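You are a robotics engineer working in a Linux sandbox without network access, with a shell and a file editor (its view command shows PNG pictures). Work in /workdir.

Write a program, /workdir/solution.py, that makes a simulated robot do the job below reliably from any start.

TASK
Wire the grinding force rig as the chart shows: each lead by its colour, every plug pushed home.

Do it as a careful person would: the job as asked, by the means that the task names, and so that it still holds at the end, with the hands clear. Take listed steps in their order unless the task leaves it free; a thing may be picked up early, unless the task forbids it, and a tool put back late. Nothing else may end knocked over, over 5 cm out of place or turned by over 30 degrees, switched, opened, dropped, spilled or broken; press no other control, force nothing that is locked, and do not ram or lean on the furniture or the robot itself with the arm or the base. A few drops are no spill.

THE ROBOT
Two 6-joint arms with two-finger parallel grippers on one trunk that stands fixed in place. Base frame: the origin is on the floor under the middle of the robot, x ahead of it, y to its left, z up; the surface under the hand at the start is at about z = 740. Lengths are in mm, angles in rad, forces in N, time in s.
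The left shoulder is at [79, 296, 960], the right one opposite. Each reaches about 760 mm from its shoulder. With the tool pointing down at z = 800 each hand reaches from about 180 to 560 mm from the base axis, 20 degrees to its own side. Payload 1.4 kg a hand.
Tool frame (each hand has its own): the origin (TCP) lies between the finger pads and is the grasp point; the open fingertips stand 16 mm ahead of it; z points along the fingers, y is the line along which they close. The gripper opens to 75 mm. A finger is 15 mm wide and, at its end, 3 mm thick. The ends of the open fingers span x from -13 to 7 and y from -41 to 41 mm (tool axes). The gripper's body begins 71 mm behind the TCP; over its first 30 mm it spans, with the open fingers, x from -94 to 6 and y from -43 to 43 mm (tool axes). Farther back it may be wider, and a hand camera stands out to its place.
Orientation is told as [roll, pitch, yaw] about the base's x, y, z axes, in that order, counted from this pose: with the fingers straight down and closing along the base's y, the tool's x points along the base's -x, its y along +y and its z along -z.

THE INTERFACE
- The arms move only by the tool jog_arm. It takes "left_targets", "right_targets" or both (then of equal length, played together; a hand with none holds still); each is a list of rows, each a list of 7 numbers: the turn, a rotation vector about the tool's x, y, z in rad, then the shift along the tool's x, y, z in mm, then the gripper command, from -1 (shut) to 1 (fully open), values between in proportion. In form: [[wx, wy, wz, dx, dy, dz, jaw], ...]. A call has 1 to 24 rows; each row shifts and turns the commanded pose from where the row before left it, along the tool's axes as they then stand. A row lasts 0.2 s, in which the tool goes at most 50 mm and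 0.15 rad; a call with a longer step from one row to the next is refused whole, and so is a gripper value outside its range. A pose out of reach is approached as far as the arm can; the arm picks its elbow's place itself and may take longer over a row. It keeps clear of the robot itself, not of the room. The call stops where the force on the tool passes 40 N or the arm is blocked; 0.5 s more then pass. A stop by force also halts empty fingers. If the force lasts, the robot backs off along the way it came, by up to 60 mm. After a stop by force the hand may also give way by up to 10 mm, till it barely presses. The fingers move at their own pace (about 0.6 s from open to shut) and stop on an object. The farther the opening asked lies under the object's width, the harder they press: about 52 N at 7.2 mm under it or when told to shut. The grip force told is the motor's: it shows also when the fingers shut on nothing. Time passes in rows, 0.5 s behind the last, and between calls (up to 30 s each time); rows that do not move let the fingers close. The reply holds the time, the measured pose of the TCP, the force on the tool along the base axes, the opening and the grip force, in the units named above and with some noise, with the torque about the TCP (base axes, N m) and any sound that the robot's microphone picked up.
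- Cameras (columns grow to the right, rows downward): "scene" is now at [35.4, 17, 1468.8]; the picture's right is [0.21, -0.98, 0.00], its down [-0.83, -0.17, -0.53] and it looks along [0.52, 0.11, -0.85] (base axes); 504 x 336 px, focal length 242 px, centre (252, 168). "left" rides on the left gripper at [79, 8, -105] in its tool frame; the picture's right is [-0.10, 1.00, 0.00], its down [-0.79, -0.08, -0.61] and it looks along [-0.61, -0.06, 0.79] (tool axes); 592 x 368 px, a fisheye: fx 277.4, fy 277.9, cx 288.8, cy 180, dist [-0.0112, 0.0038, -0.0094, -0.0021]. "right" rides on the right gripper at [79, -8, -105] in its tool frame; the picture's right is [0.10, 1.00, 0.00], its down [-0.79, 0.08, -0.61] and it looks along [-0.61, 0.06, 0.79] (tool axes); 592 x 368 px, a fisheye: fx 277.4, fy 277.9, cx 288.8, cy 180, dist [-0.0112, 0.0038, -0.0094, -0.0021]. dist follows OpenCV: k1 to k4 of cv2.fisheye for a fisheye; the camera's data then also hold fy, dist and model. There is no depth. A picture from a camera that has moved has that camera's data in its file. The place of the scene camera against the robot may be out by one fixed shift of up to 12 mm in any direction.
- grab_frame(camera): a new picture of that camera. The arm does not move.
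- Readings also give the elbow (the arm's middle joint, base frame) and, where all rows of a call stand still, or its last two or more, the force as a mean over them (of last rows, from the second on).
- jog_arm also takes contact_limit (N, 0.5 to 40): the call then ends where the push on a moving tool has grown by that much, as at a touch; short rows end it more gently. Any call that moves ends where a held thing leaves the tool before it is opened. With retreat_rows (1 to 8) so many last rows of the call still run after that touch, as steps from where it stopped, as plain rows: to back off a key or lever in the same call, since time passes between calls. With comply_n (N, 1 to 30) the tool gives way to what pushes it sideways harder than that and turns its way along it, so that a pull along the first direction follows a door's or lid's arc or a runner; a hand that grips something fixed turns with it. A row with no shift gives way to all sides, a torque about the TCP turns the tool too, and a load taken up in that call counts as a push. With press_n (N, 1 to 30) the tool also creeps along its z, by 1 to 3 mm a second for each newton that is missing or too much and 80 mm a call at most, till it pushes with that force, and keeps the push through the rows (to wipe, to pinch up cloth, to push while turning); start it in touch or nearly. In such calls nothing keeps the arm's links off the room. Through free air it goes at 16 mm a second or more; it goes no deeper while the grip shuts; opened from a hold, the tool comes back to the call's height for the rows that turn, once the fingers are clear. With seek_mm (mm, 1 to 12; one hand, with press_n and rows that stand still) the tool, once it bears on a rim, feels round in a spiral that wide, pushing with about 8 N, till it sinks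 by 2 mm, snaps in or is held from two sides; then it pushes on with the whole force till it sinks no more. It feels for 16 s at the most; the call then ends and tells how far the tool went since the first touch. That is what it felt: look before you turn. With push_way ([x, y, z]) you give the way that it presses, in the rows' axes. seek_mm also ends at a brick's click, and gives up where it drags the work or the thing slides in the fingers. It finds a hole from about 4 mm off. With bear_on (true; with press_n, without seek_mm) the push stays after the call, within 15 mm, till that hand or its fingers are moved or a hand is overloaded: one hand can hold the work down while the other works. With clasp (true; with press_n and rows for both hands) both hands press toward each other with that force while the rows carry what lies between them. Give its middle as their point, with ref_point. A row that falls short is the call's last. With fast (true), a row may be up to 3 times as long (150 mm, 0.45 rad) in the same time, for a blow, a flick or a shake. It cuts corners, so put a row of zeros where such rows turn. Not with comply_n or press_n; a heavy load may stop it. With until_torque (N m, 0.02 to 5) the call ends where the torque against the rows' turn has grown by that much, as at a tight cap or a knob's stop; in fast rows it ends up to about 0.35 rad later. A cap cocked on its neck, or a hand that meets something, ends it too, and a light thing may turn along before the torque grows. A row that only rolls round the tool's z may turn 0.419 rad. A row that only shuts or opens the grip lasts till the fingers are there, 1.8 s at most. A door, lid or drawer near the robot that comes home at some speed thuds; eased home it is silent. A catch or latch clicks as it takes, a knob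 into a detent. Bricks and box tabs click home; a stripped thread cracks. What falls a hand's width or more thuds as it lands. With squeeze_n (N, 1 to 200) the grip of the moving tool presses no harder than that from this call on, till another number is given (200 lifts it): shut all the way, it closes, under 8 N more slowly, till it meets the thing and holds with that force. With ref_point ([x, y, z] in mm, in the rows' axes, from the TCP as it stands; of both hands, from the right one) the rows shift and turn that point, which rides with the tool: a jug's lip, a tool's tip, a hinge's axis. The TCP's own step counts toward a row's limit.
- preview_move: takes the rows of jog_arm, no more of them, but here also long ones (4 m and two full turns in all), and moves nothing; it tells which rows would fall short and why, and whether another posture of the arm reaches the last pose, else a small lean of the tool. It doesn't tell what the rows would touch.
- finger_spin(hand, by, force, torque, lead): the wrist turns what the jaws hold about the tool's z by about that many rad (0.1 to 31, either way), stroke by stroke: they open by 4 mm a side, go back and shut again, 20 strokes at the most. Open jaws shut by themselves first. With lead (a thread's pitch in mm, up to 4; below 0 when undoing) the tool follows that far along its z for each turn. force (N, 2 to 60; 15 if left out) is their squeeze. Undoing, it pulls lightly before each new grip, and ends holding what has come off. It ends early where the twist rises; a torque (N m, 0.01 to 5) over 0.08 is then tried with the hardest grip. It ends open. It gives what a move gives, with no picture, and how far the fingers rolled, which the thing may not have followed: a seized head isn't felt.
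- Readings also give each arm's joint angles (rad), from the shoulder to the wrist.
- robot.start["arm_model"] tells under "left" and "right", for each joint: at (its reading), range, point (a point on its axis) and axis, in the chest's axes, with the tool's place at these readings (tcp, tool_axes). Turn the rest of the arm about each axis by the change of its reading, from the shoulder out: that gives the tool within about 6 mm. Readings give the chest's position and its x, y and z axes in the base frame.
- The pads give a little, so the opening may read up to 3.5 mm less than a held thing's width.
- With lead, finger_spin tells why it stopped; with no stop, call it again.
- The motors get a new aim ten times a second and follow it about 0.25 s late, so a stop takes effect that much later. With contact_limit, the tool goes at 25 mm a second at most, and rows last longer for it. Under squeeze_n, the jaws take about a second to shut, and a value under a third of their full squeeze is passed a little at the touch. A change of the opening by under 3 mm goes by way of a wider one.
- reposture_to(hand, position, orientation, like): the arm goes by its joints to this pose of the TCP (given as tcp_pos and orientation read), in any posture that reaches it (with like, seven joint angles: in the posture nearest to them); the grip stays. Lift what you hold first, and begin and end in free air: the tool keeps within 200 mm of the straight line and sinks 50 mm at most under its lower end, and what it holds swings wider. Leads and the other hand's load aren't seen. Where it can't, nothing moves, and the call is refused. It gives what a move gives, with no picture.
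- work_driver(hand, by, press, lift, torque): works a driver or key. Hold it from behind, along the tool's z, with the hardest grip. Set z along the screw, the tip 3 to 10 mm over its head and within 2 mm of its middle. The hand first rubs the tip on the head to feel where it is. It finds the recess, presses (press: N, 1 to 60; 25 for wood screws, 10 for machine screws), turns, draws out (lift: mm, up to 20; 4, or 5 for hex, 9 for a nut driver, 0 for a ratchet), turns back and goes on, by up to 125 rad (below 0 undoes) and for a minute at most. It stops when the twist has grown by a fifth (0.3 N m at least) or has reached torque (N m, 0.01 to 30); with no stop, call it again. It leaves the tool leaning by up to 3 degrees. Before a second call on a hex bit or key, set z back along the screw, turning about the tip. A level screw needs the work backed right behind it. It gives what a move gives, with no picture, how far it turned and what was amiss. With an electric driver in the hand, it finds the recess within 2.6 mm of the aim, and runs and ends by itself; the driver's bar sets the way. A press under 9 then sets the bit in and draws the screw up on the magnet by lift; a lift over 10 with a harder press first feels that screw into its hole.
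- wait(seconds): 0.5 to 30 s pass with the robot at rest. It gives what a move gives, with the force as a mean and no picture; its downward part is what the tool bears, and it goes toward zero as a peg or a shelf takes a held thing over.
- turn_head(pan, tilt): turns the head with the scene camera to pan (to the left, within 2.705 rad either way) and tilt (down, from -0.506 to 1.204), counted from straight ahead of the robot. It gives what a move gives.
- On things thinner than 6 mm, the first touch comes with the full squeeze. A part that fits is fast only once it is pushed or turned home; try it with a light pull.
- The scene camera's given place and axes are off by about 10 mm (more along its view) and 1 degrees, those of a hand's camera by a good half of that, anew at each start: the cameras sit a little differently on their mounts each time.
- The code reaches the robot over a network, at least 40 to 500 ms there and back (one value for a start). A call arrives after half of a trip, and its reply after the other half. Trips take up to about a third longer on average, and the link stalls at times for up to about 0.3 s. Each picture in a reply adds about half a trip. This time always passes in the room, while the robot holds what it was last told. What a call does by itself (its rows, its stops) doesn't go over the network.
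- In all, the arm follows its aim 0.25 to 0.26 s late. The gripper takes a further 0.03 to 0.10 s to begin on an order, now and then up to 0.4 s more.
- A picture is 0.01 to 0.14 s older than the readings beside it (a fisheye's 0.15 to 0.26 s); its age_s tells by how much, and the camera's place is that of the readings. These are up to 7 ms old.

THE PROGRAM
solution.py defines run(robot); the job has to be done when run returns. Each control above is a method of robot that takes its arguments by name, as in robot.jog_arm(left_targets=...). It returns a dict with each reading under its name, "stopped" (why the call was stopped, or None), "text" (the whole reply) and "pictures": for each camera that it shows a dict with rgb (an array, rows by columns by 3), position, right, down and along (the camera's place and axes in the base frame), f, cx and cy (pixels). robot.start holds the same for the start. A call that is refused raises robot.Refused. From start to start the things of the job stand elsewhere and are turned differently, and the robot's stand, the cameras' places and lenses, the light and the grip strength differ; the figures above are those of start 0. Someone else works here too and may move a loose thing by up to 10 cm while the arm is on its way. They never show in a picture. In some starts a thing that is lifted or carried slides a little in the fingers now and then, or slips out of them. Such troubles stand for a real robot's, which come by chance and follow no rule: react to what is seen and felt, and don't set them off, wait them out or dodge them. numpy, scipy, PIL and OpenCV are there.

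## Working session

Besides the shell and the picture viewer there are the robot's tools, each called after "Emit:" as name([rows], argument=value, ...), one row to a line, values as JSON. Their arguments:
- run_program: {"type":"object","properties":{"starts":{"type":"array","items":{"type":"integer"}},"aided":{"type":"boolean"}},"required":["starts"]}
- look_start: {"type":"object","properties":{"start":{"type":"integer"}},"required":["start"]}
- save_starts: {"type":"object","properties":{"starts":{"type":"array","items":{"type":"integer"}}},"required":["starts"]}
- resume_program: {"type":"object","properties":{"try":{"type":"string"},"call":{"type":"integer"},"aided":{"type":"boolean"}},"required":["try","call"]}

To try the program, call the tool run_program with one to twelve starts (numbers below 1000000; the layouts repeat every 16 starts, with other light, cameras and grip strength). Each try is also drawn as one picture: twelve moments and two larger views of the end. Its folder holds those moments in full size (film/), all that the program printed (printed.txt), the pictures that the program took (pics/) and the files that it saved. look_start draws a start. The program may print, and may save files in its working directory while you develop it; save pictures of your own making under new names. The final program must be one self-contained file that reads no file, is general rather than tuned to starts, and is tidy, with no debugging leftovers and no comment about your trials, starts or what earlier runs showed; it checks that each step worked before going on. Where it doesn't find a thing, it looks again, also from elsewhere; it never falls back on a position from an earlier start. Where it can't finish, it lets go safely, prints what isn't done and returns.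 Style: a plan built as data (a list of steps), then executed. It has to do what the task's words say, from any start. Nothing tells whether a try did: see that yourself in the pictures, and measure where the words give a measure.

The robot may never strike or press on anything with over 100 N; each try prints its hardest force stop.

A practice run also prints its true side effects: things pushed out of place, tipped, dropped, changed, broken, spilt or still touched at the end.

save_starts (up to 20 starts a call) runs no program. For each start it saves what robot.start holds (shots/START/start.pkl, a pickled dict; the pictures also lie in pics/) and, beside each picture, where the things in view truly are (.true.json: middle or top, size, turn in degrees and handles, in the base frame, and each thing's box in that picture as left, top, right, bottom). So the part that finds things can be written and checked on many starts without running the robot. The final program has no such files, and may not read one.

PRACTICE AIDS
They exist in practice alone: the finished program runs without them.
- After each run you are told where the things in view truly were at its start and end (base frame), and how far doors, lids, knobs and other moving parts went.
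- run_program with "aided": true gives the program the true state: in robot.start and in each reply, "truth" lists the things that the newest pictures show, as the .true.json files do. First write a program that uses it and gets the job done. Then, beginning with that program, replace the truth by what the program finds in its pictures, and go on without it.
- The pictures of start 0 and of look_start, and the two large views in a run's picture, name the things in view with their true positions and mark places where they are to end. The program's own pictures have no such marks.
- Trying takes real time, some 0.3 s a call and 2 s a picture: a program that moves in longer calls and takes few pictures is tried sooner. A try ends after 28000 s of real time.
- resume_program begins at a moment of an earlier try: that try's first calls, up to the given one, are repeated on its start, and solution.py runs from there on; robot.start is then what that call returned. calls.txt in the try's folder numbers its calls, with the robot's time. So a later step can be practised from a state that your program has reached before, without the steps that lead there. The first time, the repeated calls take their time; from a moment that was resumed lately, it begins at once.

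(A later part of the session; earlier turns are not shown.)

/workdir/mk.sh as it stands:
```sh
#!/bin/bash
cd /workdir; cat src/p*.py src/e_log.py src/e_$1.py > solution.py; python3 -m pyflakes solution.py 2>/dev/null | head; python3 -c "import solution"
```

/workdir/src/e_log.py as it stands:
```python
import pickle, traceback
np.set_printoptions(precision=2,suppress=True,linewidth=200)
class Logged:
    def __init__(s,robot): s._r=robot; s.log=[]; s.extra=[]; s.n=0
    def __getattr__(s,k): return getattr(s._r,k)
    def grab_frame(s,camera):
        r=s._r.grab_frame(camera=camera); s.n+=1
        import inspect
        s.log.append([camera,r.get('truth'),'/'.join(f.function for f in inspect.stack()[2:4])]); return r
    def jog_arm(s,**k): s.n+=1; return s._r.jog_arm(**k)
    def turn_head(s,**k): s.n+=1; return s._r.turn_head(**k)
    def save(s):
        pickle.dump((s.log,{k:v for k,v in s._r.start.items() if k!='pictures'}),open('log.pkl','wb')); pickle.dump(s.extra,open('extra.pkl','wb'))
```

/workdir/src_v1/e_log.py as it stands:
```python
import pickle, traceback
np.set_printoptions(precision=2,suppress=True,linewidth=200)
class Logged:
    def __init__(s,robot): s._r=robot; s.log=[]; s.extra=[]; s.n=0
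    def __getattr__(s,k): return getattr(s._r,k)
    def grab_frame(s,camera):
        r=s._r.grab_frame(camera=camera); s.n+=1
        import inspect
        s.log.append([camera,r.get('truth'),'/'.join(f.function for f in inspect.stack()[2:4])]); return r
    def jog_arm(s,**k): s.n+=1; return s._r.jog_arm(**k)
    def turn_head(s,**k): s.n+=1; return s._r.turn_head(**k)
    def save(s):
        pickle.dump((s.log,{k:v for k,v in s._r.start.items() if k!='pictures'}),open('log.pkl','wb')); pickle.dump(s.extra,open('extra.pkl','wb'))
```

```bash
                                  if all(apart(plug.centre, other.centre) > 30 for other in plugs[:k])]
        return bench

    def search(self, side):
        """Look over this arm's side of the bench for the leads."""
        arm = self.use(side)
        for y in (20, 250, 470):
            self.look_down(arm, np.array([340.0, arm.sign * y, LYING_Z]), 250)
        for colour, plugs in self.loose.items():
            if len(plugs) > 1:
                self.lengths[colour] = np.clip(apart(plugs[0].centre, plugs[1].centre), 280, 410)
        print({c: [(p.centre[:2].round().tolist(), round(np.degrees(p.yaw)), round(float(p.score), 2)) for p in l] for c, l in self.loose.items()}) #D

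    def anchor(self, colour):
        """Where a lead's cable leaves its plugged end, if it has one."""
        for socket in CHART[colour]:
            if socket in self.rig.plugged:
                point, yaw = self.rig.socket(socket)
                return point - 40 * heading(yaw)
        return None

    def find(self, arm, colour):
        """Look from place to place for a loose end of a lead; a hidden plug is guessed from its cable."""
        anchor, strands = self.anchor(colour), []
        middle = np.mean([self.rig.socket(socket)[0][1] for socket in CHART[colour]])
        for x, aside in ((380, 0), (380, -200), (380, 200), (470, -120), (470, 120), (280, 0), (380, -400), (380, 400)):
            bench = self.look_down(arm, np.array([x, np.clip(middle + aside, -560, 560), LYING_Z]), 250)
            if self.loose[colour]:
                return
            strands += bench.strands(colour)
        if not strands:
            raise Trouble(f"the {colour} lead is not found")
        start = np.mean([spot for spot, _ in strands], 0) if anchor is None else anchor
        spot, yaw = max(strands, key=lambda strand: apart(strand[0], start) % (self.lengths[colour] + 30))
        yaw += np.pi * ((spot - start) @ heading(yaw) < 0)
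        self.loose[colour] = [Plug(spot + 35 * heading(yaw), wrap(yaw), 0.0)]

    def examine(self, arm, colour, guess):
        """A close look at a plug: the bench round it, and the plug as it lies now (None if it is gone)."""
        for _ in range(3):
            bench = self.look_down(arm, guess.centre)
            near = [plug for plug in bench.plugs(colour) if apart(plug.centre, guess.centre) < 160]
            if not near:
                break
            plug = min(near, key=lambda plug: apart(plug.centre, guess.centre))
            if apart(plug.centre, guess.centre) < 70 and bench.shows(plug.centre) or apart(plug.centre, guess.centre) < 15:
                return bench, plug
            guess = plug
        self.loose[colour] = [plug for plug in self.loose[colour] if apart(plug.centre, guess.centre) > 30]
        behind = [spot for spot, _ in bench.strands(colour) if apart(spot, guess.centre - 45 * heading(guess.yaw)) < 25]
        return bench, guess._replace(score=0.0) if behind and (guess.score == 0 or self.misses[colour]) else None

    # ------------------------------------------------------------ taking and shifting

    def fits(self, arm, spot, grasp, room=4.0):
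        poses = [grasp_pose(spot, grasp, height) for height in (0, 38)]
        return self.clearance(poses, grasp.opening) > room and all(arm.solve(*pose) is not None for pose in poses)

    def choose_grasp(self, arm, bench, colour, plug, clutter=8):
        """A grasp from which the plug can go straight into its socket, or None."""
        for opening in (26, 23, 20):
            area = bench.clutter(colour, plug.centre, plug.yaw, opening, 7, 24) #D
            print('   clutter', opening, area) #D
            if plug.score > 0 and bench.clutter(colour, plug.centre, plug.yaw, opening, 7, 24) <= clutter:
                for room, roll in product((9, 4), (0, 0.12, -0.12, 0.22, -0.22)):
                    if self.fits(arm, plug.centre, Grasp(plug.yaw, PITCH, roll, opening), room):
                        return Grasp(plug.yaw, PITCH, roll, opening)
        return None

    def close_on(self, arm, spot, grasp):
        """Set the fingertips down on the bench on either side of a spot and shut them."""
        p, rot = grasp_pose(spot, grasp)
        goal, down = p + rot @ FINGERTIP, attitude(grasp.yaw, 0, grasp.roll) @ UP
        arm.go(grasp_pose(spot, grasp, 27), rest=0)
        arm.creep(FINGERTIP, goal, down, (20, 15, 9, 4, 0))
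        for gap in (-2.5, -5, -7):
            if arm.creep(FINGERTIP, goal, down, (gap,))[0] > 1.2:
                break
        print('   down', arm.where(FINGERTIP) - goal, gap) #D
        arm.set_opening(0.0)

    def take(self, arm, colour, plug, grasp):
        """Pick a plug up by its barrel and return how it sits in the fingers."""
        arm.opening = grasp.opening
        self.travel(arm, grasp_pose(plug.centre, grasp, 38))
        near = Bench(arm.look(), self.rig, plug.centre, 90.0, 0.7).fit_plug(colour, plug.centre, plug.yaw)
        shift, turned = near.centre - plug.centre, wrap(near.yaw - plug.yaw)
        along = shift @ heading(plug.yaw)
        print('   near', round(along, 1), round(shift @ rightward(plug.yaw), 1), round(np.degrees(turned), 1), near.score) #D
        if near.score < 0.25 or abs(along) > 12 or abs(shift @ rightward(plug.yaw)) > 7 or abs(turned) > 0.2:
            raise Trouble(f"the {colour} plug is no longer where it was")
        spot, grasp = near.centre - 0.85 * along * heading(plug.yaw), grasp._replace(yaw=plug.yaw + turned / 2)
        self.close_on(arm, spot, grasp)
        p, rot = arm.pose
        level = unit(rot.T @ heading(grasp.yaw) * [1, 0, 1])
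        centre = spot + ((p + rot @ FINGERTIP)[2] + 0.5 - TABLE) * UP * (grasp.roll == 0)
        hold = Hold(rot.T @ (centre - p) * [1, 0, 1], np.arctan2(level[2], -level[0]))
        self.check_grip(arm, colour)
        arm.go(grasp_pose(spot, grasp, 40), step=10)
        self.check_grip(arm, colour)
        self.robot.extra.append(('hold', len(self.robot.log), colour, tuple(hold), arm.width)) #D
        return hold.as_seen(arm.look())

    def check_grip(self, arm, colour):
        if abs(arm.width - PLUG_WIDTH) > 1.5:
            raise Trouble(f"the fingers do not hold the {colour} plug's barrel (opening {arm.width} mm)")

    def pinches(self, arm, bench, colour, plug):
        """Places and grasps to move a lead's end by: its barrel, or its cable from there on."""
        parts = [(plug.centre, plug.yaw, 26, 7, 24)] if plug.score > 0 else []
        for spot, yaw in sorted(bench.strands(colour), key=lambda strand: apart(strand[0], plug.centre)):
            toward = unit(plug.centre - spot)
            yaw += np.pi * (toward @ heading(yaw) < 0)
            if 45 < apart(spot, plug.centre) < 190 and toward @ heading(plug.yaw) > 0.3 and toward @ heading(yaw) > 0.6:
                parts.append((spot, yaw, 18, 3, 14))
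        for spot, yaw, opening, radius, ahead in parts:
            if bench.clutter(colour, spot, yaw, opening, radius, ahead) <= 8:
                for about, pitch in product((0, np.pi), (0.0, 0.35, 0.65)):
                    grasps = (Grasp(wrap(yaw + about), pitch, roll, opening) for roll in (0, 0.2, -0.2, 0.4, -0.4))
                    grasp = next((grasp for grasp in grasps if self.fits(arm, spot, grasp)), None)
                    if grasp:
                        yield spot, grasp

    def places(self, bench, colour, plug, spot):
        """Where a pinched spot might go and how far it might turn, to lay the plug free; the nearest first."""
        reach, anchor = apart(spot, plug.centre), self.anchor(colour)
        steps = np.arange(-210, 211, 15.0)
        targets, room = plane_grid(plug.centre, heading(0), rightward(0), steps, steps), bench.room(colour, plug, reach + 50)
        options = []
        for spin in np.linspace(-2.0, 2.0, 11):
            ahead = heading(plug.yaw + spin)
            spots = targets + turn(spin * UP) @ (spot - plug.centre)
            free = np.min([bench.at(room, targets + along * ahead) for along in (-15, 0, 20)], 0)
            cost = apart(spots, spot) + 45 * abs(spin) + 5 * np.maximum(35 - free, 0)
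            allowed = (free > 17) & (targets[..., 0] > BENCH_EDGE + 50) & (self.rig.distance(targets) > 55)
            if anchor is not None:
                allowed &= apart(spots, anchor) < max(self.lengths[colour] - reach - 70, apart(spot, anchor) - 10)
                cost += 40 * np.maximum(abs(wrap(bearing(spots - anchor) - plug.yaw - spin)) - 0.8, 0)
            allowed &= apart(targets, plug.centre) + 60 * abs(spin) > 35
            options += [(c, target, new, spin) for c, target, new in zip(cost[allowed], targets[allowed], spots[allowed])]
        return [option[1:] for option in sorted(options, key=lambda option: option[0])]

    def shift(self, arm, bench, colour, plug):
        """Lift a lead by its end and lay it down where its plug can be taken."""
        pinches = list(islice(self.pinches(arm, bench, colour, plug), 12))
        if not pinches:
            raise Trouble(f"there is no free place to pinch the {colour} lead")
        wide = self.look_down(arm, np.array([min(plug.centre[0], 350.0), plug.centre[1], LYING_Z]), 300)
        ways = ((spot, grasp, target, new, grasp._replace(yaw=grasp.yaw + spin)) for count in (40, 400)
                for spot, grasp in pinches for target, new, spin in self.places(wide, colour, plug, spot)[:count]
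                if self.fits(arm, target, Grasp(plug.yaw + spin, PITCH, 0, 26), 15)
                and self.fits(arm, target, Grasp(plug.yaw + spin + 0.3 * np.sign(wrap(plug.yaw + spin)), PITCH, 0, 26)))
        way = next((way for way in ways if self.fits(arm, way[3], way[4])), None)
        if way is None:
            raise Trouble(f"there is no free place for the {colour} plug")
        spot, grasp, target, new, laid = way
        reach = apart(spot, plug.centre)
        print('   SHIFT', colour, spot, reach, grasp, '->', target, round(np.degrees(laid.yaw - grasp.yaw)), 'call', self.robot.n) #D
        arm.opening = grasp.opening
        self.travel(arm, grasp_pose(spot, grasp, 38), rest=0)
        self.close_on(arm, spot, grasp)
        print('   width', arm.width) #D
        if arm.width < 1.5:
            raise Trouble(f"the fingers missed the {colour} lead")
        height = 35 + 0.4 * reach
        back = spot + 40 * unit(spot - plug.centre)
        drawn = [grasp_pose(back, grasp, 15)] if reach and self.fits(arm, back, grasp) else []
        arm.go(*drawn, grasp_pose(back if drawn else spot, grasp, height), rest=0, step=12)
        arm.look() #D
        self.loose[colour] = [other for other in self.loose[colour] if apart(other.centre, plug.centre) > 30]
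        self.loose[colour].insert(0, Plug(target, plug.yaw + laid.yaw - grasp.yaw, 0.5))
        self.travel(arm, grasp_pose(new + 0.3 * (target - new), laid, height), rest=0)
        arm.go(grasp_pose(new, laid, 2), step=12)
        arm.set_opening(laid.opening + 6)
        arm.go(grasp_pose(new, laid, 45), rest=0, step=15)

    # ------------------------------------------------------------ plugging in

    def sight_socket(self, arm, hold, socket, roll, gap):
        """Hold the plug this far before its socket and look between the fingers; return the ring's place and the hold."""
        device, label = socket
        camera = arm.camera_mount(arm.errors)[0]
        for aside in (0, 4, -4):
            point, yaw = self.rig.socket(socket)
            ring = hold.tip + gap * hold.axis
            aside += camera[1] * (1 - np.linalg.norm(ring - camera) / np.linalg.norm(hold.centre - camera))
            goal = point - aside * attitude(yaw, hold.pitch, roll)[:, 1] - 4 * UP
            self.travel(arm, hold.pose(goal - (gap + 6) * heading(yaw), yaw, roll), hold, rest=0)
            arm.creep(hold.tip, goal, heading(yaw), (gap + 3, gap))
            self.check_grip(arm, self.colour_of(socket))
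            view = arm.look()
            self.robot.extra.append(('aim', len(self.robot.log) - 1, socket, gap, point, yaw)) #D
            hold = hold.as_seen(view)
            pixel = ring_near(view, point, yaw, 7)
            print('   ring score', round(view.ring_score, 2)) #D
            sightings = [seen for seen in self.rig.sightings(view) if seen.device == device and self.rig.misplaced(seen) < 8]
            if pixel is not None:
                sightings.append(Sighting(view, device, np.array([RIG[device].sockets[label]], float), pixel[None]))
            if sightings:
                self.rig.follow(sightings)
            if pixel is not None:
                point, yaw = self.rig.socket(socket)
                print('   ring', view.on_plane(pixel, point, heading(yaw)) - point, point - self.robot.extra[-1][4]) #D
                return view.on_plane(pixel, point, heading(yaw)), hold
        self.doubtful.add(device)
        raise Trouble(f"socket {label} of the {device} is not where it was")

    @staticmethod
    def colour_of(socket):
        return next(colour for colour, sockets in CHART.items() if socket in sockets)

    def push_home(self, arm, hold, point, yaw, roll):
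        """Feed the pin in and rock the plug under a growing push; True once it is fast, else it is drawn out again."""
        inward = heading(yaw)

        def depth():
            return (arm.where(hold.tip) - point) @ inward

        def pushing(depth, force, swing=0.0, nod=0.0):
            q = arm.aim(*hold.pose(point + depth * inward, yaw + 0.07 * swing, roll, 0.06 * nod), arm.slack)
            return q + arm.lead_for(q, force * inward, hold.tip)

        def state(): #D
            d = arm.where(hold.tip) - point #D
            return np.array([d @ inward, d @ rightward(yaw), d[2]]), arm.width #D
        short, aside = arm.creep(hold.tip, point, inward, (26, 17, 11, 7.5, 4.5))
        print('   before', *state()) #D
        if short > 5 or aside > 4:
            raise Trouble("something holds the plug back")
        arm.snapped = False
        arm.creep(hold.tip, point, inward, (2, -0.5, -3))
        print('   in', *state()) #D
        for force in (6, 8.5, 10.5, 12):
            if arm.snapped or depth() > DEPTH_HOME + 8 or arm.width < PLUG_WIDTH - 1.5 or force > 9 and depth() < 3:
                break
            reached = min(depth() + 1, DEPTH_HOME)
            arm.trace([pushing(reached, force, *rock) for rock in ROCKING])
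            print('   push', force, *state()) #D
        reached = depth() - 2
        arm.trace([pushing(reached, force) for force in (5, 2, 0, 0)])
        print('   rest', *state()) #D
        if arm.snapped:
            return True
        arm.look() #D
        arm.trace([pushing(reached - 2 * k, -1, *rock) for k, rock in enumerate(ROCKING)])
        print('   out', *state()) #D
        if depth() > DEPTH_HOME - 3:
            arm.trace([pushing(depth(), 0)] * 2)
            return True
        return False

    def plug_in(self, arm, hold, colour, socket):
        """Put the held plug into its socket, let go and see that it stays."""
        point, yaw = self.rig.socket(socket)
        roll = max((0, 0.15, -0.15, 0.3, -0.3), key=lambda roll: min(8, self.clearance(
            [hold.pose(point + depth * heading(yaw), yaw, roll) for depth in (-60, -25, 10)], 24)) - abs(roll))
        hold = self.sight_socket(arm, hold, socket, roll, 80)[1]
        for aside, above in ((0, 0), (0, 0), (0, 1.8), (0, -1.8), (1.8, 0), (-1.8, 0)):
            point, hold = self.sight_socket(arm, hold, socket, roll, 42)
            yaw = self.rig.socket(socket)[1]
            if abs(hold.pitch - PITCH - 0.04) > 0.15:
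                raise Trouble(f"the {colour} plug has turned in the fingers")
            if self.push_home(arm, hold, point + aside * rightward(yaw) + above * UP, yaw, roll):
                break
        else:
            raise Trouble(f"the {colour} plug does not go in")
        arm.set_opening(24.0)
        p, rot = arm.pose
        arm.go((p + 25 * UP - 4 * heading(yaw), rot), (p + 55 * UP - 25 * heading(yaw), rot), step=15)
        self.robot.extra.append(('home', len(self.robot.log), socket, colour, point, yaw)) #D
        if not seated(arm.look(), point, yaw, colour):
            raise Trouble(f"the {colour} plug did not stay in")
        self.rig.plugged[socket] = colour

    def pairings(self, colour):
        """Each loose end with its socket; first the one whose move disturbs the other end least."""
        sockets = self.free_sockets(colour)
        plugs = sorted(self.loose[colour][:len(sockets)], key=lambda plug: -plug.centre[1])
        if len(plugs) == 1:
            return [(plugs[0], sockets[0 if np.sin(plugs[0].yaw) > 0 else -1])]

        def disturbance(end):
            point, yaw = self.rig.socket(sockets[end])
            span = apart(point - 120 * heading(yaw), plugs[1 - end].centre)
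            return max(span - 0.9 * self.lengths[colour], 0.7 * (0.5 * self.lengths[colour] - span))

        return [(plugs[end], sockets[end]) for end in sorted(range(len(plugs)), key=disturbance)]

    def connect(self, colour):
        """Plug in one more end of a lead, shifting it first if it cannot be taken as it lies."""
        if not self.free_sockets(colour):
            return
        arm, shifts = self.use(side_for(CHART[colour])), 0
        for _ in range(6):
            for device in self.doubtful & set(DEVICES_OF[arm.side]):
                self.relocate(arm, device)
            if not self.loose[colour]:
                self.find(arm, colour)
            blocked = []
            for guess, socket in self.pairings(colour):
                bench, plug = self.examine(arm, colour, guess)
                if plug is None or self.doubtful & set(DEVICES_OF[arm.side]):
                    continue
                print(colour, socket, plug.centre, round(np.degrees(plug.yaw)), plug.score, 'call', self.robot.n, 'pic', len(self.robot.log) - 1) #D
                grasp = self.choose_grasp(arm, bench, colour, plug, 8 if shifts < 3 else 60)
                if grasp and (shifts or self.misses[colour] % 3 < 2):
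                    self.misses[colour] += 1
                    hold = self.take(arm, colour, plug, grasp)
                    self.drag(colour, plug, socket)
                    self.plug_in(arm, hold, colour, socket)
                    self.misses[colour] = 0
                    return
                blocked.append((bench, plug))
            if blocked:
                shifts += 1
                self.shift(arm, blocked[-1][0], colour, blocked[-1][1])
        raise Trouble(f"no end of the {colour} lead can be taken")

    def drag(self, colour, taken, socket):
        """Forget a plug that has been taken, and guess where it will drag the lead's other end."""
        point, yaw = self.rig.socket(socket)
        held = (point - 110 * heading(yaw)) * [1, 1, 0] + LYING_Z * UP
        others = [plug for plug in self.loose[colour] if apart(plug.centre, taken.centre) > 30]
        self.loose[colour] = [
            plug._replace(centre=held + unit(plug.centre - held) * min(apart(plug.centre, held), 0.9 * self.lengths[colour]))
            for plug in others[:len(self.free_sockets(colour)) - 1]]

    # ------------------------------------------------------------ the plan

    def wiring_plan(self):
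        """A step for each plug still loose. Leads near the devices go first, before other cables hang over them."""
        def nearness(colour):
            return np.mean([plug.centre[0] for plug in self.loose[colour][:2]] or [0])

        colours = sorted((colour for colour in CHART if side_for(CHART[colour]) in self.surveyed), key=nearness, reverse=True)
        return [Step(self.connect, (colour,), 4) for colour in colours for _ in self.free_sockets(colour)]

    def execute(self, plan):
        for action, arguments, tries in plan:
            for _ in range(tries):
                try:
                    action(*arguments)
                    break
                except (Trouble, self.robot.Refused) as trouble:
                    print(f"{action.__name__} {' '.join(arguments)}: {trouble}")
                    print('TROUBLE', action.__name__, arguments, trouble, file=self.robot.out) #D
                    for arm in self.arms.values():
                        with suppress(Trouble, self.robot.Refused):
                            self.let_go(arm)


def run(robot):
    job = Job(robot)
    job.execute([Step(action, (side,), 3) for side in DEVICES_OF for action in (job.survey, job.search)])
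    for _ in range(3):
        plan = job.wiring_plan()
        if plan:
            job.execute(plan + [Step(job.inspect, (side,), 2) for side in sorted(job.surveyed)])
    job.execute([Step(job.park, (side,), 3) for side in DEVICES_OF])
    for colour in CHART:
        for device, label in job.free_sockets(colour):
            print(f"Not done: the {colour} lead is not in socket {label} of the {device}.")
            print('NOT DONE', colour, device, label, file=robot.out) #D
EOF
sed -i 's/^from collections import namedtuple/from collections import namedtuple\nfrom contextlib import suppress\nfrom itertools import islice, product/' src/p0_head.py
cat > src/e_try.py <<'EOF'
_run=run
def run(robot):
    import sys,time
    robot=Logged(robot); robot.out=sys.stdout; sys.stdout=open('trace.txt','w',buffering=1); t=time.time()
    try: _run(robot)
    except Exception: traceback.print_exc()
    sys.stdout.close();sys.stdout=robot.out
    print('real',round(time.time()-t),'cpu',round(time.process_time()),'pics',len(robot.log))
    robot.save()
EOF
./mk.sh try; python -c "import dev"; grep -n "apart" src/p3_rings.py src/p4_rig.py; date
```

```text
src/p3_rings.py:27:    apart = np.median(brassiness(brass) - brassiness(panel), 1) / level
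src/p3_rings.py:28:    return np.minimum(np.minimum(whole, 1.3 * dark), 1.3 * apart)
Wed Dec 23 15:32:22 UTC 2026
```

```bash
cd /workdir && sed -i 's/    apart = np.median(brassiness/    distinct = np.median(brassiness/; s/1.3 \* apart)/1.3 * distinct)/' src/p3_rings.py && ./mk.sh try
```

```text
(no output)
```

Emit:
run_program(starts=[1,0,4,6])

```text
start 1: the program ran to its end; ended at 528 s after 460 calls; force stops 1, the hardest at 40 N; side effects: none; picture: runs/027_start1/film.png
truly, at the start (base frame, mm): red lead middle [427.0, 315.0, 742.0]; red plug middle [432.0, 519.0, 746.0], turned -1.0 degrees; red plug middle [422.0, 110.0, 746.0], turned -1.0 degrees; green lead middle [379.0, 282.0, 742.0]; green plug middle [395.0, 486.0, 746.0], turned -4.0 degrees; green plug middle [364.0, 77.0, 746.0], turned -4.0 degrees; blue lead middle [292.0, 309.0, 742.0]; blue plug middle [285.0, 514.0, 746.0], turned 2.0 degrees; blue plug middle [299.0, 104.0, 746.0], turned 2.0 degrees; white lead middle [438.0, -154.0, 742.0]; white plug middle [418.0, -11.0, 746.0], turned 8.0 degrees; white plug middle [459.0, -298.0, 746.0], turned 8.0 degrees; yellow lead middle [345.0, -163.0, 742.0]; yellow plug middle [335.0, -19.0, 746.0], turned 4.0 degrees; yellow plug middle [355.0, -307.0, 746.0], turned 4.0 degrees; force plate middle [579.0, 374.0, 789.0], turned -110.0 degrees
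truly, at the end (base frame, mm): red lead middle [420.0, 321.0, 757.0]; red plug middle [528.0, 440.0, 779.0], turned -105.0 degrees; red plug middle [468.0, 178.0, 779.0], turned 86.0 degrees; green lead middle [408.0, 278.0, 760.0]; green plug middle [513.0, 398.0, 780.0], turned -107.0 degrees; green plug middle [460.0, 133.0, 779.0], turned 87.0 degrees; blue lead middle [382.0, 299.0, 759.0]; blue plug middle [498.0, 356.0, 779.0], turned -106.0 degrees; blue plug middle [474.0, 221.0, 780.0], turned 86.0 degrees; white lead middle [387.0, -14.0, 768.0]; white plug middle [450.0, 63.0, 780.0], turned -96.0 degrees; white plug middle [461.0, -50.0, 780.0], turned 91.0 degrees; yellow lead middle [408.0, -194.0, 767.0]; yellow plug middle [461.0, -120.0, 780.0], turned -89.0 degrees; yellow plug middle [501.0, -239.0, 779.0], turned 83.0 degrees
TROUBLE connect ('white',) the fingers missed the white lead
real 1017 cpu 28 pics 95

start 0: the program ran to its end; ended at 776 s after 642 calls; force stops 2, the hardest at 40 N; side effects: none; picture: runs/027_start0/film.png
truly, at the start (base frame, mm): red lead middle [459.0, 341.0, 742.0]; red plug middle [459.0, 546.0, 746.0], turned 0.0 degrees; red plug middle [459.0, 136.0, 746.0], turned 0.0 degrees; green lead middle [328.0, 187.0, 742.0]; green plug middle [307.0, 390.0, 746.0], turned 4.0 degrees; green plug middle [345.0, -16.0, 746.0], turned 6.0 degrees; blue lead middle [339.0, 290.0, 744.0]; blue plug middle [382.0, 482.0, 746.0], turned 0.0 degrees; blue plug middle [305.0, 99.0, 746.0], turned 6.0 degrees; white lead middle [439.0, -79.0, 750.0]; white plug middle [423.0, 65.0, 746.0], turned 6.0 degrees; white plug middle [454.0, -223.0, 747.0], turned 5.0 degrees; yellow lead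 middle [452.0, -172.0, 742.0]; yellow plug middle [447.0, -27.0, 746.0], turned 2.0 degrees; yellow plug middle [458.0, -317.0, 746.0], turned 2.0 degrees; amplifier middle [593.0, 143.0, 782.0], turned -86.0 degrees
truly, at the end (base frame, mm): red lead middle [434.0, 308.0, 757.0]; red plug middle [543.0, 436.0, 779.0], turned -90.0 degrees; red plug middle [485.0, 171.0, 779.0], turned 98.0 degrees; green lead middle [431.0, 259.0, 768.0]; green plug middle [539.0, 391.0, 780.0], turned -92.0 degrees; green plug middle [488.0, 126.0, 779.0], turned 97.0 degrees; blue lead middle [404.0, 280.0, 758.0]; blue plug middle [534.0, 346.0, 779.0], turned -90.0 degrees; blue plug middle [482.0, 215.0, 780.0], turned 97.0 degrees; white lead middle [408.0, -56.0, 765.0]; white plug middle [409.0, 57.0, 746.0], turned -31.0 degrees; white plug middle [467.0, -67.0, 779.0], turned 131.0 degrees; yellow lead middle [391.0, -184.0, 758.0]; yellow plug middle [424.0, -113.0, 750.0], turned 163.0 degrees; yellow plug middle [490.0, -246.0, 779.0], turned 79.0 degrees
TROUBLE connect ('red',) the fingers do not hold the red plug's barrel (opening 15.2 mm)
TROUBLE connect ('yellow',) the yellow plug is no longer where it was
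TROUBLE connect ('yellow',) there is no free place to pinch the yellow lead
TROUBLE connect ('yellow',) there is no free place to pinch the yellow lead
TROUBLE connect ('yellow',) there is no free place to pinch the yellow lead
TROUBLE connect ('yellow',) the fingers missed the yellow lead
TROUBLE connect ('yellow',) the right arm was stopped: stopped in row 4 (right hand): the held thing left the tool; the commanded pose is now the measured one
TROUBLE connect ('yellow',) the fingers missed the yellow lead
TROUBLE connect ('yellow',) something holds the plug back
TROUBLE connect ('white',) the white plug is no longer where it was
TROUBLE connect ('white',) the white plug is no longer where it was
TROUBLE connect ('white',) the white plug is no longer where it was
TROUBLE connect ('white',) the white plug is no longer where it was
TROUBLE connect ('yellow',) the fingers do not hold the yellow plug's barrel (opening 2.1 mm)
TROUBLE connect ('yellow',) there is no free place to pinch the yellow lead
TROUBLE connect ('yellow',) there is no free place to pinch the yellow lead
TROUBLE connect ('yellow',) there is no free place to pinch the yellow lead
NOT DONE white amplifier OUT
NOT DONE yellow logger HEAT
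real 1362 cpu 56 pics 149

start 4: the program ran to its end; ended at 2094 s after 1744 calls; force stops 2, the hardest at 40 N; side effects: none; picture: runs/027_start4/film.png
truly, at the start (base frame, mm): red lead middle [523.0, 335.0, 742.0]; red plug middle [565.0, 536.0, 746.0], turned -11.0 degrees; red plug middle [481.0, 135.0, 746.0], turned -12.0 degrees; green lead middle [419.0, 265.0, 742.0]; green plug middle [420.0, 469.0, 746.0], turned 0.0 degrees; green plug middle [418.0, 60.0, 746.0], turned 0.0 degrees; blue lead middle [354.0, 337.0, 742.0]; blue plug middle [392.0, 538.0, 746.0], turned -11.0 degrees; blue plug middle [315.0, 136.0, 746.0], turned -11.0 degrees; white lead middle [350.0, -122.0, 742.0]; white plug middle [343.0, 22.0, 746.0], turned 3.0 degrees; white plug middle [358.0, -267.0, 746.0], turned 3.0 degrees; yellow lead middle [385.0, -54.0, 742.0]; yellow plug middle [375.0, 90.0, 746.0], turned 4.0 degrees; yellow plug middle [394.0, -199.0, 746.0], turned 4.0 degrees; logger middle [576.0, -83.0, 782.0], turned -87.0 degrees
truly, at the end (base frame, mm): red lead middle [509.0, 266.0, 744.0]; red plug middle [439.0, 294.0, 749.0], turned -9.0 degrees; red plug middle [492.0, 131.0, 751.0], turned 140.0 degrees; green lead middle [397.0, 156.0, 754.0]; green plug middle [481.0, 252.0, 747.0], turned -82.0 degrees; green plug middle [518.0, 114.0, 779.0], turned 96.0 degrees; blue lead middle [340.0, 222.0, 743.0]; blue plug middle [464.0, 212.0, 746.0], turned 95.0 degrees; blue plug middle [435.0, 253.0, 747.0], turned -79.0 degrees; white lead middle [430.0, -14.0, 769.0]; white plug middle [517.0, 44.0, 780.0], turned -91.0 degrees; white plug middle [499.0, -51.0, 779.0], turned 97.0 degrees; yellow lead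 middle [451.0, -206.0, 769.0]; yellow plug middle [502.0, -121.0, 780.0], turned -85.0 degrees; yellow plug middle [542.0, -255.0, 780.0], turned 118.0 degrees
ite',) the plug does not sit in the fingers
TROUBLE connect ('white',) the plug does not sit in the fingers
TROUBLE connect ('white',) the plug does not sit in the fingers
TROUBLE connect ('red',) socket X of the force plate is not where it was
TROUBLE connect ('red',) the fingers missed the red lead
TROUBLE connect ('red',) there is no free place to pinch the red lead
TROUBLE connect ('red',) there is no free place to pinch the red lead
TROUBLE connect ('red',) there is no free place to pinch the red lead
TROUBLE connect ('red',) there is no free place to pinch the red lead
TROUBLE connect ('red',) the fingers missed the red lead
TROUBLE connect ('red',) there is no free place to pinch the red lead
TROUBLE connect ('blue',) the blue plug is no longer where it was
TROUBLE connect ('blue',) socket Z of the force plate is not where it was
TROUBLE connect ('blue',) the fingers missed the blue lead
TROUBLE connect ('blue',) socket Z of the force plate is not where it was
TROUBLE connect ('red',) the fingers missed the red lead
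TROUBLE connect ('red',) there is no free place to pinch the red lead
TROUBLE connect ('red',) there is no free place to pinch the red lead
TROUBLE connect ('red',) there is no free place to pinch the red lead
TROUBLE connect ('red',) there is no free place to pinch the red lead
TROUBLE connect ('red',) there is no free place to pinch the red lead
TROUBLE connect ('red',) there is no free place to pinch the red lead
TROUBLE connect ('red',) there is no free place to pinch the red lead
TROUBLE connect ('blue',) there is no free place to pinch the blue lead
TROUBLE connect ('blue',) there is no free place to pinch the blue lead
TROUBLE connect ('blue',) the blue plug is no longer where it was
TROUBLE connect ('blue',) there is no free place to pinch the blue lead
TROUBLE connect ('blue',) there is no free place to pinch the blue lead
TROUBLE connect ('blue',) the blue plug is no longer where it was
TROUBLE connect ('blue',) the fingers missed the blue lead
TROUBLE connect ('blue',) socket A of the amplifier is not where it was
TROUBLE connect ('green',) socket Y of the force plate is not where it was
TROUBLE connect ('green',) the fingers missed the green lead
TROUBLE connect ('green',) the fingers missed the green lead
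TROUBLE connect ('green',) the fingers missed the green lead
NOT DONE red force plate X
NOT DONE red amplifier B
NOT DONE green force plate Y
NOT DONE blue force plate Z
NOT DONE blue amplifier A
real 3185 cpu 147 pics 443

start 6: the program ran to its end; ended at 310 s after 251 calls; force stops 0; side effects: none; picture: runs/027_start6/film.png
truly, at the start (base frame, mm): red lead middle [431.0, 126.0, 742.0]; red plug middle [437.0, 331.0, 746.0], turned -2.0 degrees; red plug middle [425.0, -78.0, 746.0], turned -2.0 degrees; green lead middle [302.0, 29.0, 743.0]; green plug middle [360.0, 222.0, 749.0], turned 18.0 degrees; green plug middle [244.0, -163.0, 746.0], turned -17.0 degrees; blue lead middle [340.0, 201.0, 743.0]; blue plug middle [382.0, 395.0, 746.0], turned -7.0 degrees; blue plug middle [345.0, 14.0, 747.0], turned 17.0 degrees; white lead middle [416.0, -351.0, 742.0]; white plug middle [418.0, -207.0, 746.0], turned 0.0 degrees; white plug middle [414.0, -496.0, 746.0], turned -1.0 degrees; yellow lead middle [419.0, -356.0, 744.0]; yellow plug middle [367.0, -220.0, 746.0], turned 16.0 degrees; yellow plug middle [477.0, -490.0, 746.0], turned 21.0 degrees; logger middle [505.0, -238.0, 782.0], turned -91.0 degrees
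truly, at the end (base frame, mm): red lead middle [381.0, 134.0, 757.0]; red plug middle [490.0, 269.0, 779.0], turned -66.0 degrees; red plug middle [449.0, 23.0, 779.0], turned 97.0 degrees; green lead middle [389.0, 92.0, 761.0]; green plug middle [504.0, 226.0, 779.0], turned -67.0 degrees; green plug middle [450.0, -22.0, 779.0], turned 98.0 degrees; blue lead middle [378.0, 124.0, 760.0]; blue plug middle [518.0, 184.0, 779.0], turned -68.0 degrees; blue plug middle [446.0, 68.0, 780.0], turned 95.0 degrees; white lead middle [416.0, -351.0, 742.0]; white plug middle [418.0, -207.0, 746.0], turned 0.0 degrees; white plug middle [414.0, -496.0, 746.0], turned -1.0 degrees; yellow lead middle [419.0, -356.0, 744.0]; yellow plug middle [367.0, -220.0, 746.0], turned 16.0 degrees; yellow plug middle [477.0, -490.0, 746.0], turned 21.0 degrees; amplifier middle [556.0, -6.0, 782.0], turned -87.0 degrees
TROUBLE survey ('right',) no clear way for the left arm
TROUBLE survey ('right',) no clear way for the left arm
TROUBLE survey ('right',) no clear way for the left arm
TROUBLE search ('right',) no clear way for the left arm
TROUBLE search ('right',) no clear way for the left arm
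TROUBLE search ('right',) no clear way for the left arm
TROUBLE park ('left',) no clear way for the left arm
TROUBLE park ('left',) no clear way for the left arm
TROUBLE park ('left',) no clear way for the left arm
NOT DONE white amplifier OUT
NOT DONE white logger FORCE
NOT DONE yellow logger HEAT
NOT DONE yellow heat probe OUT
real 619 cpu 16 pics 52
```

```bash
cd /workdir && ls && wc -l src/*.py && cat src/p0_head.py src/p1_arm.py
```

```text
dev.py
mk.sh
mont.py
old
pics
runs
shots
show.py
solution.py
src
src_v1
start0
t_c.py
t_f.py
t_h.py
t_h2.py
t_id.py
t_id2.py
t_l.py
t_m.py
t_p.py
t_r.py
v
   12 src/e_collect.py
   14 src/e_id.py
   13 src/e_log.py
    9 src/e_try.py
   84 src/p0_head.py
  201 src/p1_arm.py
   94 src/p2_view.py
  113 src/p3_rings.py
  167 src/p4_rig.py
  212 src/p5_leads.py
  585 src/p6_job.py
 1504 total
"""Wire the grinding force rig as its chart shows.

Lengths are in mm, angles in rad, forces in N, all in the robot's base frame.
"""
from collections import namedtuple
from contextlib import suppress
from itertools import islice, product

import cv2
import numpy as np
from scipy.optimize import least_squares, minimize
from scipy.spatial.transform import Rotation

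UP = np.array([0.0, 0.0, 1.0])
TABLE = 740.0

# The chart: each lead's two sockets, the left one first.
CHART = {
    "red": (("force plate", "X"), ("amplifier", "B")),
    "green": (("force plate", "Y"), ("amplifier", "C")),
    "blue": (("force plate", "Z"), ("amplifier", "A")),
    "white": (("amplifier", "OUT"), ("logger", "FORCE")),
    "yellow": (("logger", "HEAT"), ("heat probe", "OUT")),
}

# The rig from left to right: box size, and each socket's place to the right of the front's middle.
Box = namedtuple("Box", "width depth height sockets")
RIG = {
    "force plate": Box(170, 110, 99, {"X": -45, "Y": 0, "Z": 45}),
    "amplifier": Box(220, 180, 85, {"A": -80, "B": -35, "C": 10, "OUT": 80}),
    "logger": Box(150, 120, 85, {"FORCE": -35, "HEAT": 35}),
    "heat probe": Box(90, 90, 70, {"OUT": 0}),
}
SOCKET_Z = TABLE + 40
DEVICES_OF = {"left": ("force plate", "amplifier"), "right": ("heat probe", "logger", "amplifier")}


class Trouble(Exception):
    """A step did not work."""


# ---------------------------------------------------------------- geometry

def unit(v):
    return v / (np.linalg.norm(v, axis=-1, keepdims=True) + 1e-12)


def wrap(angle):
    return (angle + np.pi) % (2 * np.pi) - np.pi


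def heading(yaw):
    return np.array([np.cos(yaw), np.sin(yaw), 0.0])


def rightward(yaw):
    return heading(yaw - np.pi / 2)


def bearing(v):
    return np.arctan2(v[..., 1], v[..., 0])


def apart(a, b):
    """Distance seen from above."""
    return np.linalg.norm(a[..., :2] - b[..., :2], axis=-1)


def turn(rotvec):
    return Rotation.from_rotvec(rotvec).as_matrix()


def turn_between(a, b):
    """Rotation vector, in the base frame, that takes orientation a to b."""
    return Rotation.from_matrix(b @ a.T).as_rotvec()


FINGERS_DOWN = np.diag([-1.0, 1.0, -1.0])


def attitude(yaw, pitch=0.0, roll=0.0):
    """Tool axes: fingers swung forward by pitch, rolled about the heading, facing yaw."""
    return Rotation.from_euler("yxz", [-pitch, roll, yaw]).as_matrix() @ FINGERS_DOWN


# ---------------------------------------------------------------- arms

# Sections of a finger along the tool's z: (z, x of its front edge, thickness); its rear edge is at x = 5.5.
FINGER = ((16, -4.5, 2.5), (-4, -32, 5.9), (-45, -62, 32))
JOINTS = [0, 1, 3, 4, 5, 6]
STIFFNESS = np.array([80.0, 80.0, 80.0, 10.0, 10.0, 10.0])  # N m / rad
# What the readings leave out, with usual values and their spread: each joint's offset, sag (rad / N m)
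# and backlash; the camera's shift and turn on its mount; the arm's height.
OFFSET, SAG, BACKLASH = slice(0, 6), slice(6, 12), slice(12, 18)
MOUNT_SHIFT, MOUNT_TURN, HEIGHT = slice(18, 21), slice(21, 24), 24
ERROR_USUAL = np.r_[np.zeros(6), 0.05 / STIFFNESS, np.array([1.5, 0.4, 0.4, 1.2, 1.2, 1.3]) / 1000, np.zeros(6), 4.8]
ERROR_SPREAD = np.r_[np.repeat([0.01, 0.05], 3), 0.015 / STIFFNESS, np.full(6, 0.0006), np.repeat([6, 0.012], 3), 1.5]


class Chain:
    """Kinematics of one arm; forward() also takes stacks of joint vectors."""

    def __init__(self, start, side):
        model, chest = start["arm_model"][side], np.array(start["chest position"])
        self.home = np.array(model["at"])[JOINTS]
        self.limits = np.array(model["range"])[JOINTS]
        self.points = np.array(model["point"])[JOINTS] + chest
        self.axes = unit(np.array(model["axis"])[JOINTS])
        self.cross = np.array([np.cross(np.eye(3), axis) for axis in self.axes])
        self.tcp = np.array(model["tcp"]) + chest
        self.tool = Rotation.from_matrix(np.array(model["tool_axes"]).T).as_matrix()

    def forward(self, q):
        """TCP, tool axes, and each joint's axis and point."""
        angle = (q - self.home)[..., None, None]
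        turns = np.eye(3) + np.sin(angle) * self.cross + (1 - np.cos(angle)) * (self.cross @ self.cross)
        rot = np.broadcast_to(np.eye(3), turns.shape[:-3] + (3, 3))
        shift, axes, points = 0.0, [], []
        for j in range(6):
            axes.append(rot @ self.axes[j])
            points.append(rot @ self.points[j] + shift)
            rot = rot @ turns[..., j, :, :]
            shift = points[-1] - rot @ self.points[j]
        return rot @ self.tcp + shift, rot @ self.tool, np.stack(axes, -2), np.stack(points, -2)

    def weight_torque(self, q):
        """Rough torque (N m) of the links' weight on each joint."""
        tcp, rot, axes, points = self.forward(q)
        masses = [(1, 1.0, points[..., 2, :]), (2, 1.0, points[..., 3, :]),
                  (5, 1.0, tcp + rot @ np.array([-40.0, 0.0, -120.0]))]
        torque = 0.0
        for last_joint, kg, centre in masses:
            moment = np.cross(centre[..., None, :] - points, -0.00981 * kg * UP)
            torque = torque + (moment * axes).sum(-1) * (np.arange(6) <= last_joint)
        return torque

    def inverse(self, p, rot, q):
        """Joints near q for this pose, and how far (mm) they miss it."""
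        weight = np.repeat([1.0, 200.0], 3)
        for _ in range(40):
            at, now, axes, points = self.forward(q)
            error = np.r_[p - at, turn_between(now, rot)] * weight
            if np.linalg.norm(error) < 0.005:
                break
            jac = np.hstack([np.cross(axes, at - points), axes]).T * weight[:, None]
            step = np.linalg.solve(jac.T @ jac + 10 * np.eye(6), jac.T @ error)
            q = np.clip(q + step * min(1.0, 0.4 / (abs(step).max() + 1e-9)), *self.limits.T)
        return q, np.linalg.norm(error)


class Arm:
    """One arm, moved in true coordinates by way of its calibrated errors."""

    def __init__(self, robot, side):
        self.robot, self.side = robot, side
        self.chain = Chain(robot.start, side)
        self.sign = 1 if side == "left" else -1
        # Joint offsets turn the hand, but hardly shift it in the middle of its workspace.
        self.middle = np.array([420.0, self.sign * 280, 820])
        self.middle_q = self.chain.inverse(self.middle, FINGERS_DOWN, self.chain.home)[0]
        self.errors = ERROR_USUAL.copy()
        self.opening = 75.0
        self.snapped = False
        self.q, self.slack = self.chain.home, np.zeros(6)
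        self.take_reply(robot.start)
        self.command = self.reading
        picture = robot.start["pictures"][side]
        p, rot = self.reading
        self.mount = rot.T @ (picture["position"] - p), rot.T @ camera_axes(picture)

    def take_reply(self, reply):
        self.reply = reply
        rot = Rotation.from_euler("xyz", reply[self.side + "_orientation"]).as_matrix() @ FINGERS_DOWN
        self.reading = np.array(reply[self.side + "_tcp_pos"]), rot
        self.pass_through(self.chain.inverse(*self.reading, np.array(reply[self.side + "_joint angles"])[JOINTS])[0])
        self.width = reply[self.side + "_width"]

    def pass_through(self, q):
        """Note that the motors have turned to q, and which way their backlash is taken up (-1 to 1)."""
        self.slack = np.clip(self.slack + (q - self.q) / 0.0015, -1, 1)
        self.q = q

    def bend(self, q, slack, errors):
        return errors[OFFSET] + errors[SAG] * self.chain.weight_torque(q) - errors[BACKLASH] * slack

    def shift(self, errors):
        return self.middle - self.chain.forward(self.middle_q + errors[OFFSET])[0] + errors[HEIGHT] * UP

    def tool_pose(self, q, slack, errors):
        p, rot = self.chain.forward(q + self.bend(q, slack, errors))[:2]
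        return p + self.shift(errors), rot

    def camera_mount(self, errors):
        return self.mount[0] + errors[MOUNT_SHIFT], self.mount[1] @ turn(errors[MOUNT_TURN])

    def camera_pose(self, q, slack, errors):
        p, rot = self.tool_pose(q, slack, errors)
        place, axes = self.camera_mount(errors)
        return p + rot @ place, rot @ axes

    @property
    def pose(self):
        return self.tool_pose(self.q, self.slack, self.errors)

    def where(self, point):
        p, rot = self.pose
        return p + rot @ point

    def solve(self, p, rot, slack=0.0):
        """Joint readings at which the tool truly has this pose, or None if out of reach."""
        bent, miss = self.chain.inverse(p - self.shift(self.errors), rot, self.chain.home)
        q = bent
        for _ in range(3):
            q = bent - self.bend(q, slack, self.errors)
        low, high = self.chain.limits.T
        return q if miss < 0.5 and (q > low + 0.06).all() and (q < high - 0.06).all() else None

    def aim(self, p, rot, slack=0.0):
        q = self.solve(p, rot, slack)
        if q is None:
            raise Trouble(f"the {self.side} arm does not reach {np.round(p)}")
        return q

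    def lead_for(self, q, force, point):
        """How far the soft joints' aim has to lead for a force at a point of the tool."""
        p, rot, axes, points = self.chain.forward(q)
        return np.cross(axes, p + rot @ point - points) @ force / 1000 / STIFFNESS

    def play(self, poses, step=48.0):
        """Go straight through poses of the motors' own frame; return why the call stopped, if it did."""
        rows, (p0, rot0) = [], self.command
        jaw = float(np.clip(self.opening / 37.5 - 1, -1, 1))
        for p, rot in poses:
            spin = turn_between(rot0, rot)
            count = int(max(np.linalg.norm(p - p0) / step, np.linalg.norm(spin) / 0.14)) + 1
            for k in range(count):
                axes = turn(spin * k / count) @ rot0
                rows.append([*map(float, spin @ axes / count), *map(float, (p - p0) @ axes / count), jaw])
            p0, rot0 = p, rot
        for first in range(0, len(rows), 24):
            self.take_reply(self.robot.jog_arm(**{self.side + "_targets": rows[first:first + 24]}))
            self.snapped |= "snap" in self.reply["text"]
            for l in self.reply["text"].split("\n"): #D
                if "heard" in l or "stopped" in l: print("      !", self.robot.n, l) #D
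            if self.reply["stopped"]:
                self.command = self.reading
                return self.reply["stopped"]
        self.command = p0, rot0
        return None

    def trace(self, targets, step=48.0):
        """Aim the motors at one joint target after the other."""
        return self.play([self.chain.forward(q)[:2] for q in targets], step)

    def go(self, *poses, rest=1, step=35.0):
        targets = [self.aim(*pose) for pose in poses]
        for q in targets[:-1]:
            self.pass_through(q)
        if self.trace(targets + targets[-1:] * rest, step):
            raise Trouble(f"the {self.side} arm was stopped: {self.reply['stopped']}")

    def creep(self, point, goal, way, gaps):
        """Bring a point of the tool toward a goal in short straight steps, each mending the last one's error.

        Returns how far the point is then short of its last aim, and how far aside of it.
        """
        for last, gap in zip([np.inf, *gaps], gaps):
            error = goal - gap * way - self.where(point)
            ahead = error @ way
            step = min(ahead, last - gap + 1) * way + 0.85 * (error - ahead * way)
            if self.play([(self.command[0] + step * min(1.0, 25 / np.linalg.norm(step)), self.command[1])]):
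                raise Trouble(f"the {self.side} arm was stopped: {self.reply['stopped']}")
        error = goal - gaps[-1] * way - self.where(point)
        return error @ way, np.linalg.norm(np.cross(error, way))

    def set_opening(self, opening):
        self.opening = opening
        self.play([self.command] * 2)

    def look(self):
        picture = self.robot.grab_frame(camera=self.side)["pictures"][self.side]
        rot = camera_axes(picture) @ self.mount[1].T
        q = self.chain.inverse(picture["position"] - rot @ self.mount[0], rot, self.q)[0]
        return View(picture, self, q, self.slack)
```

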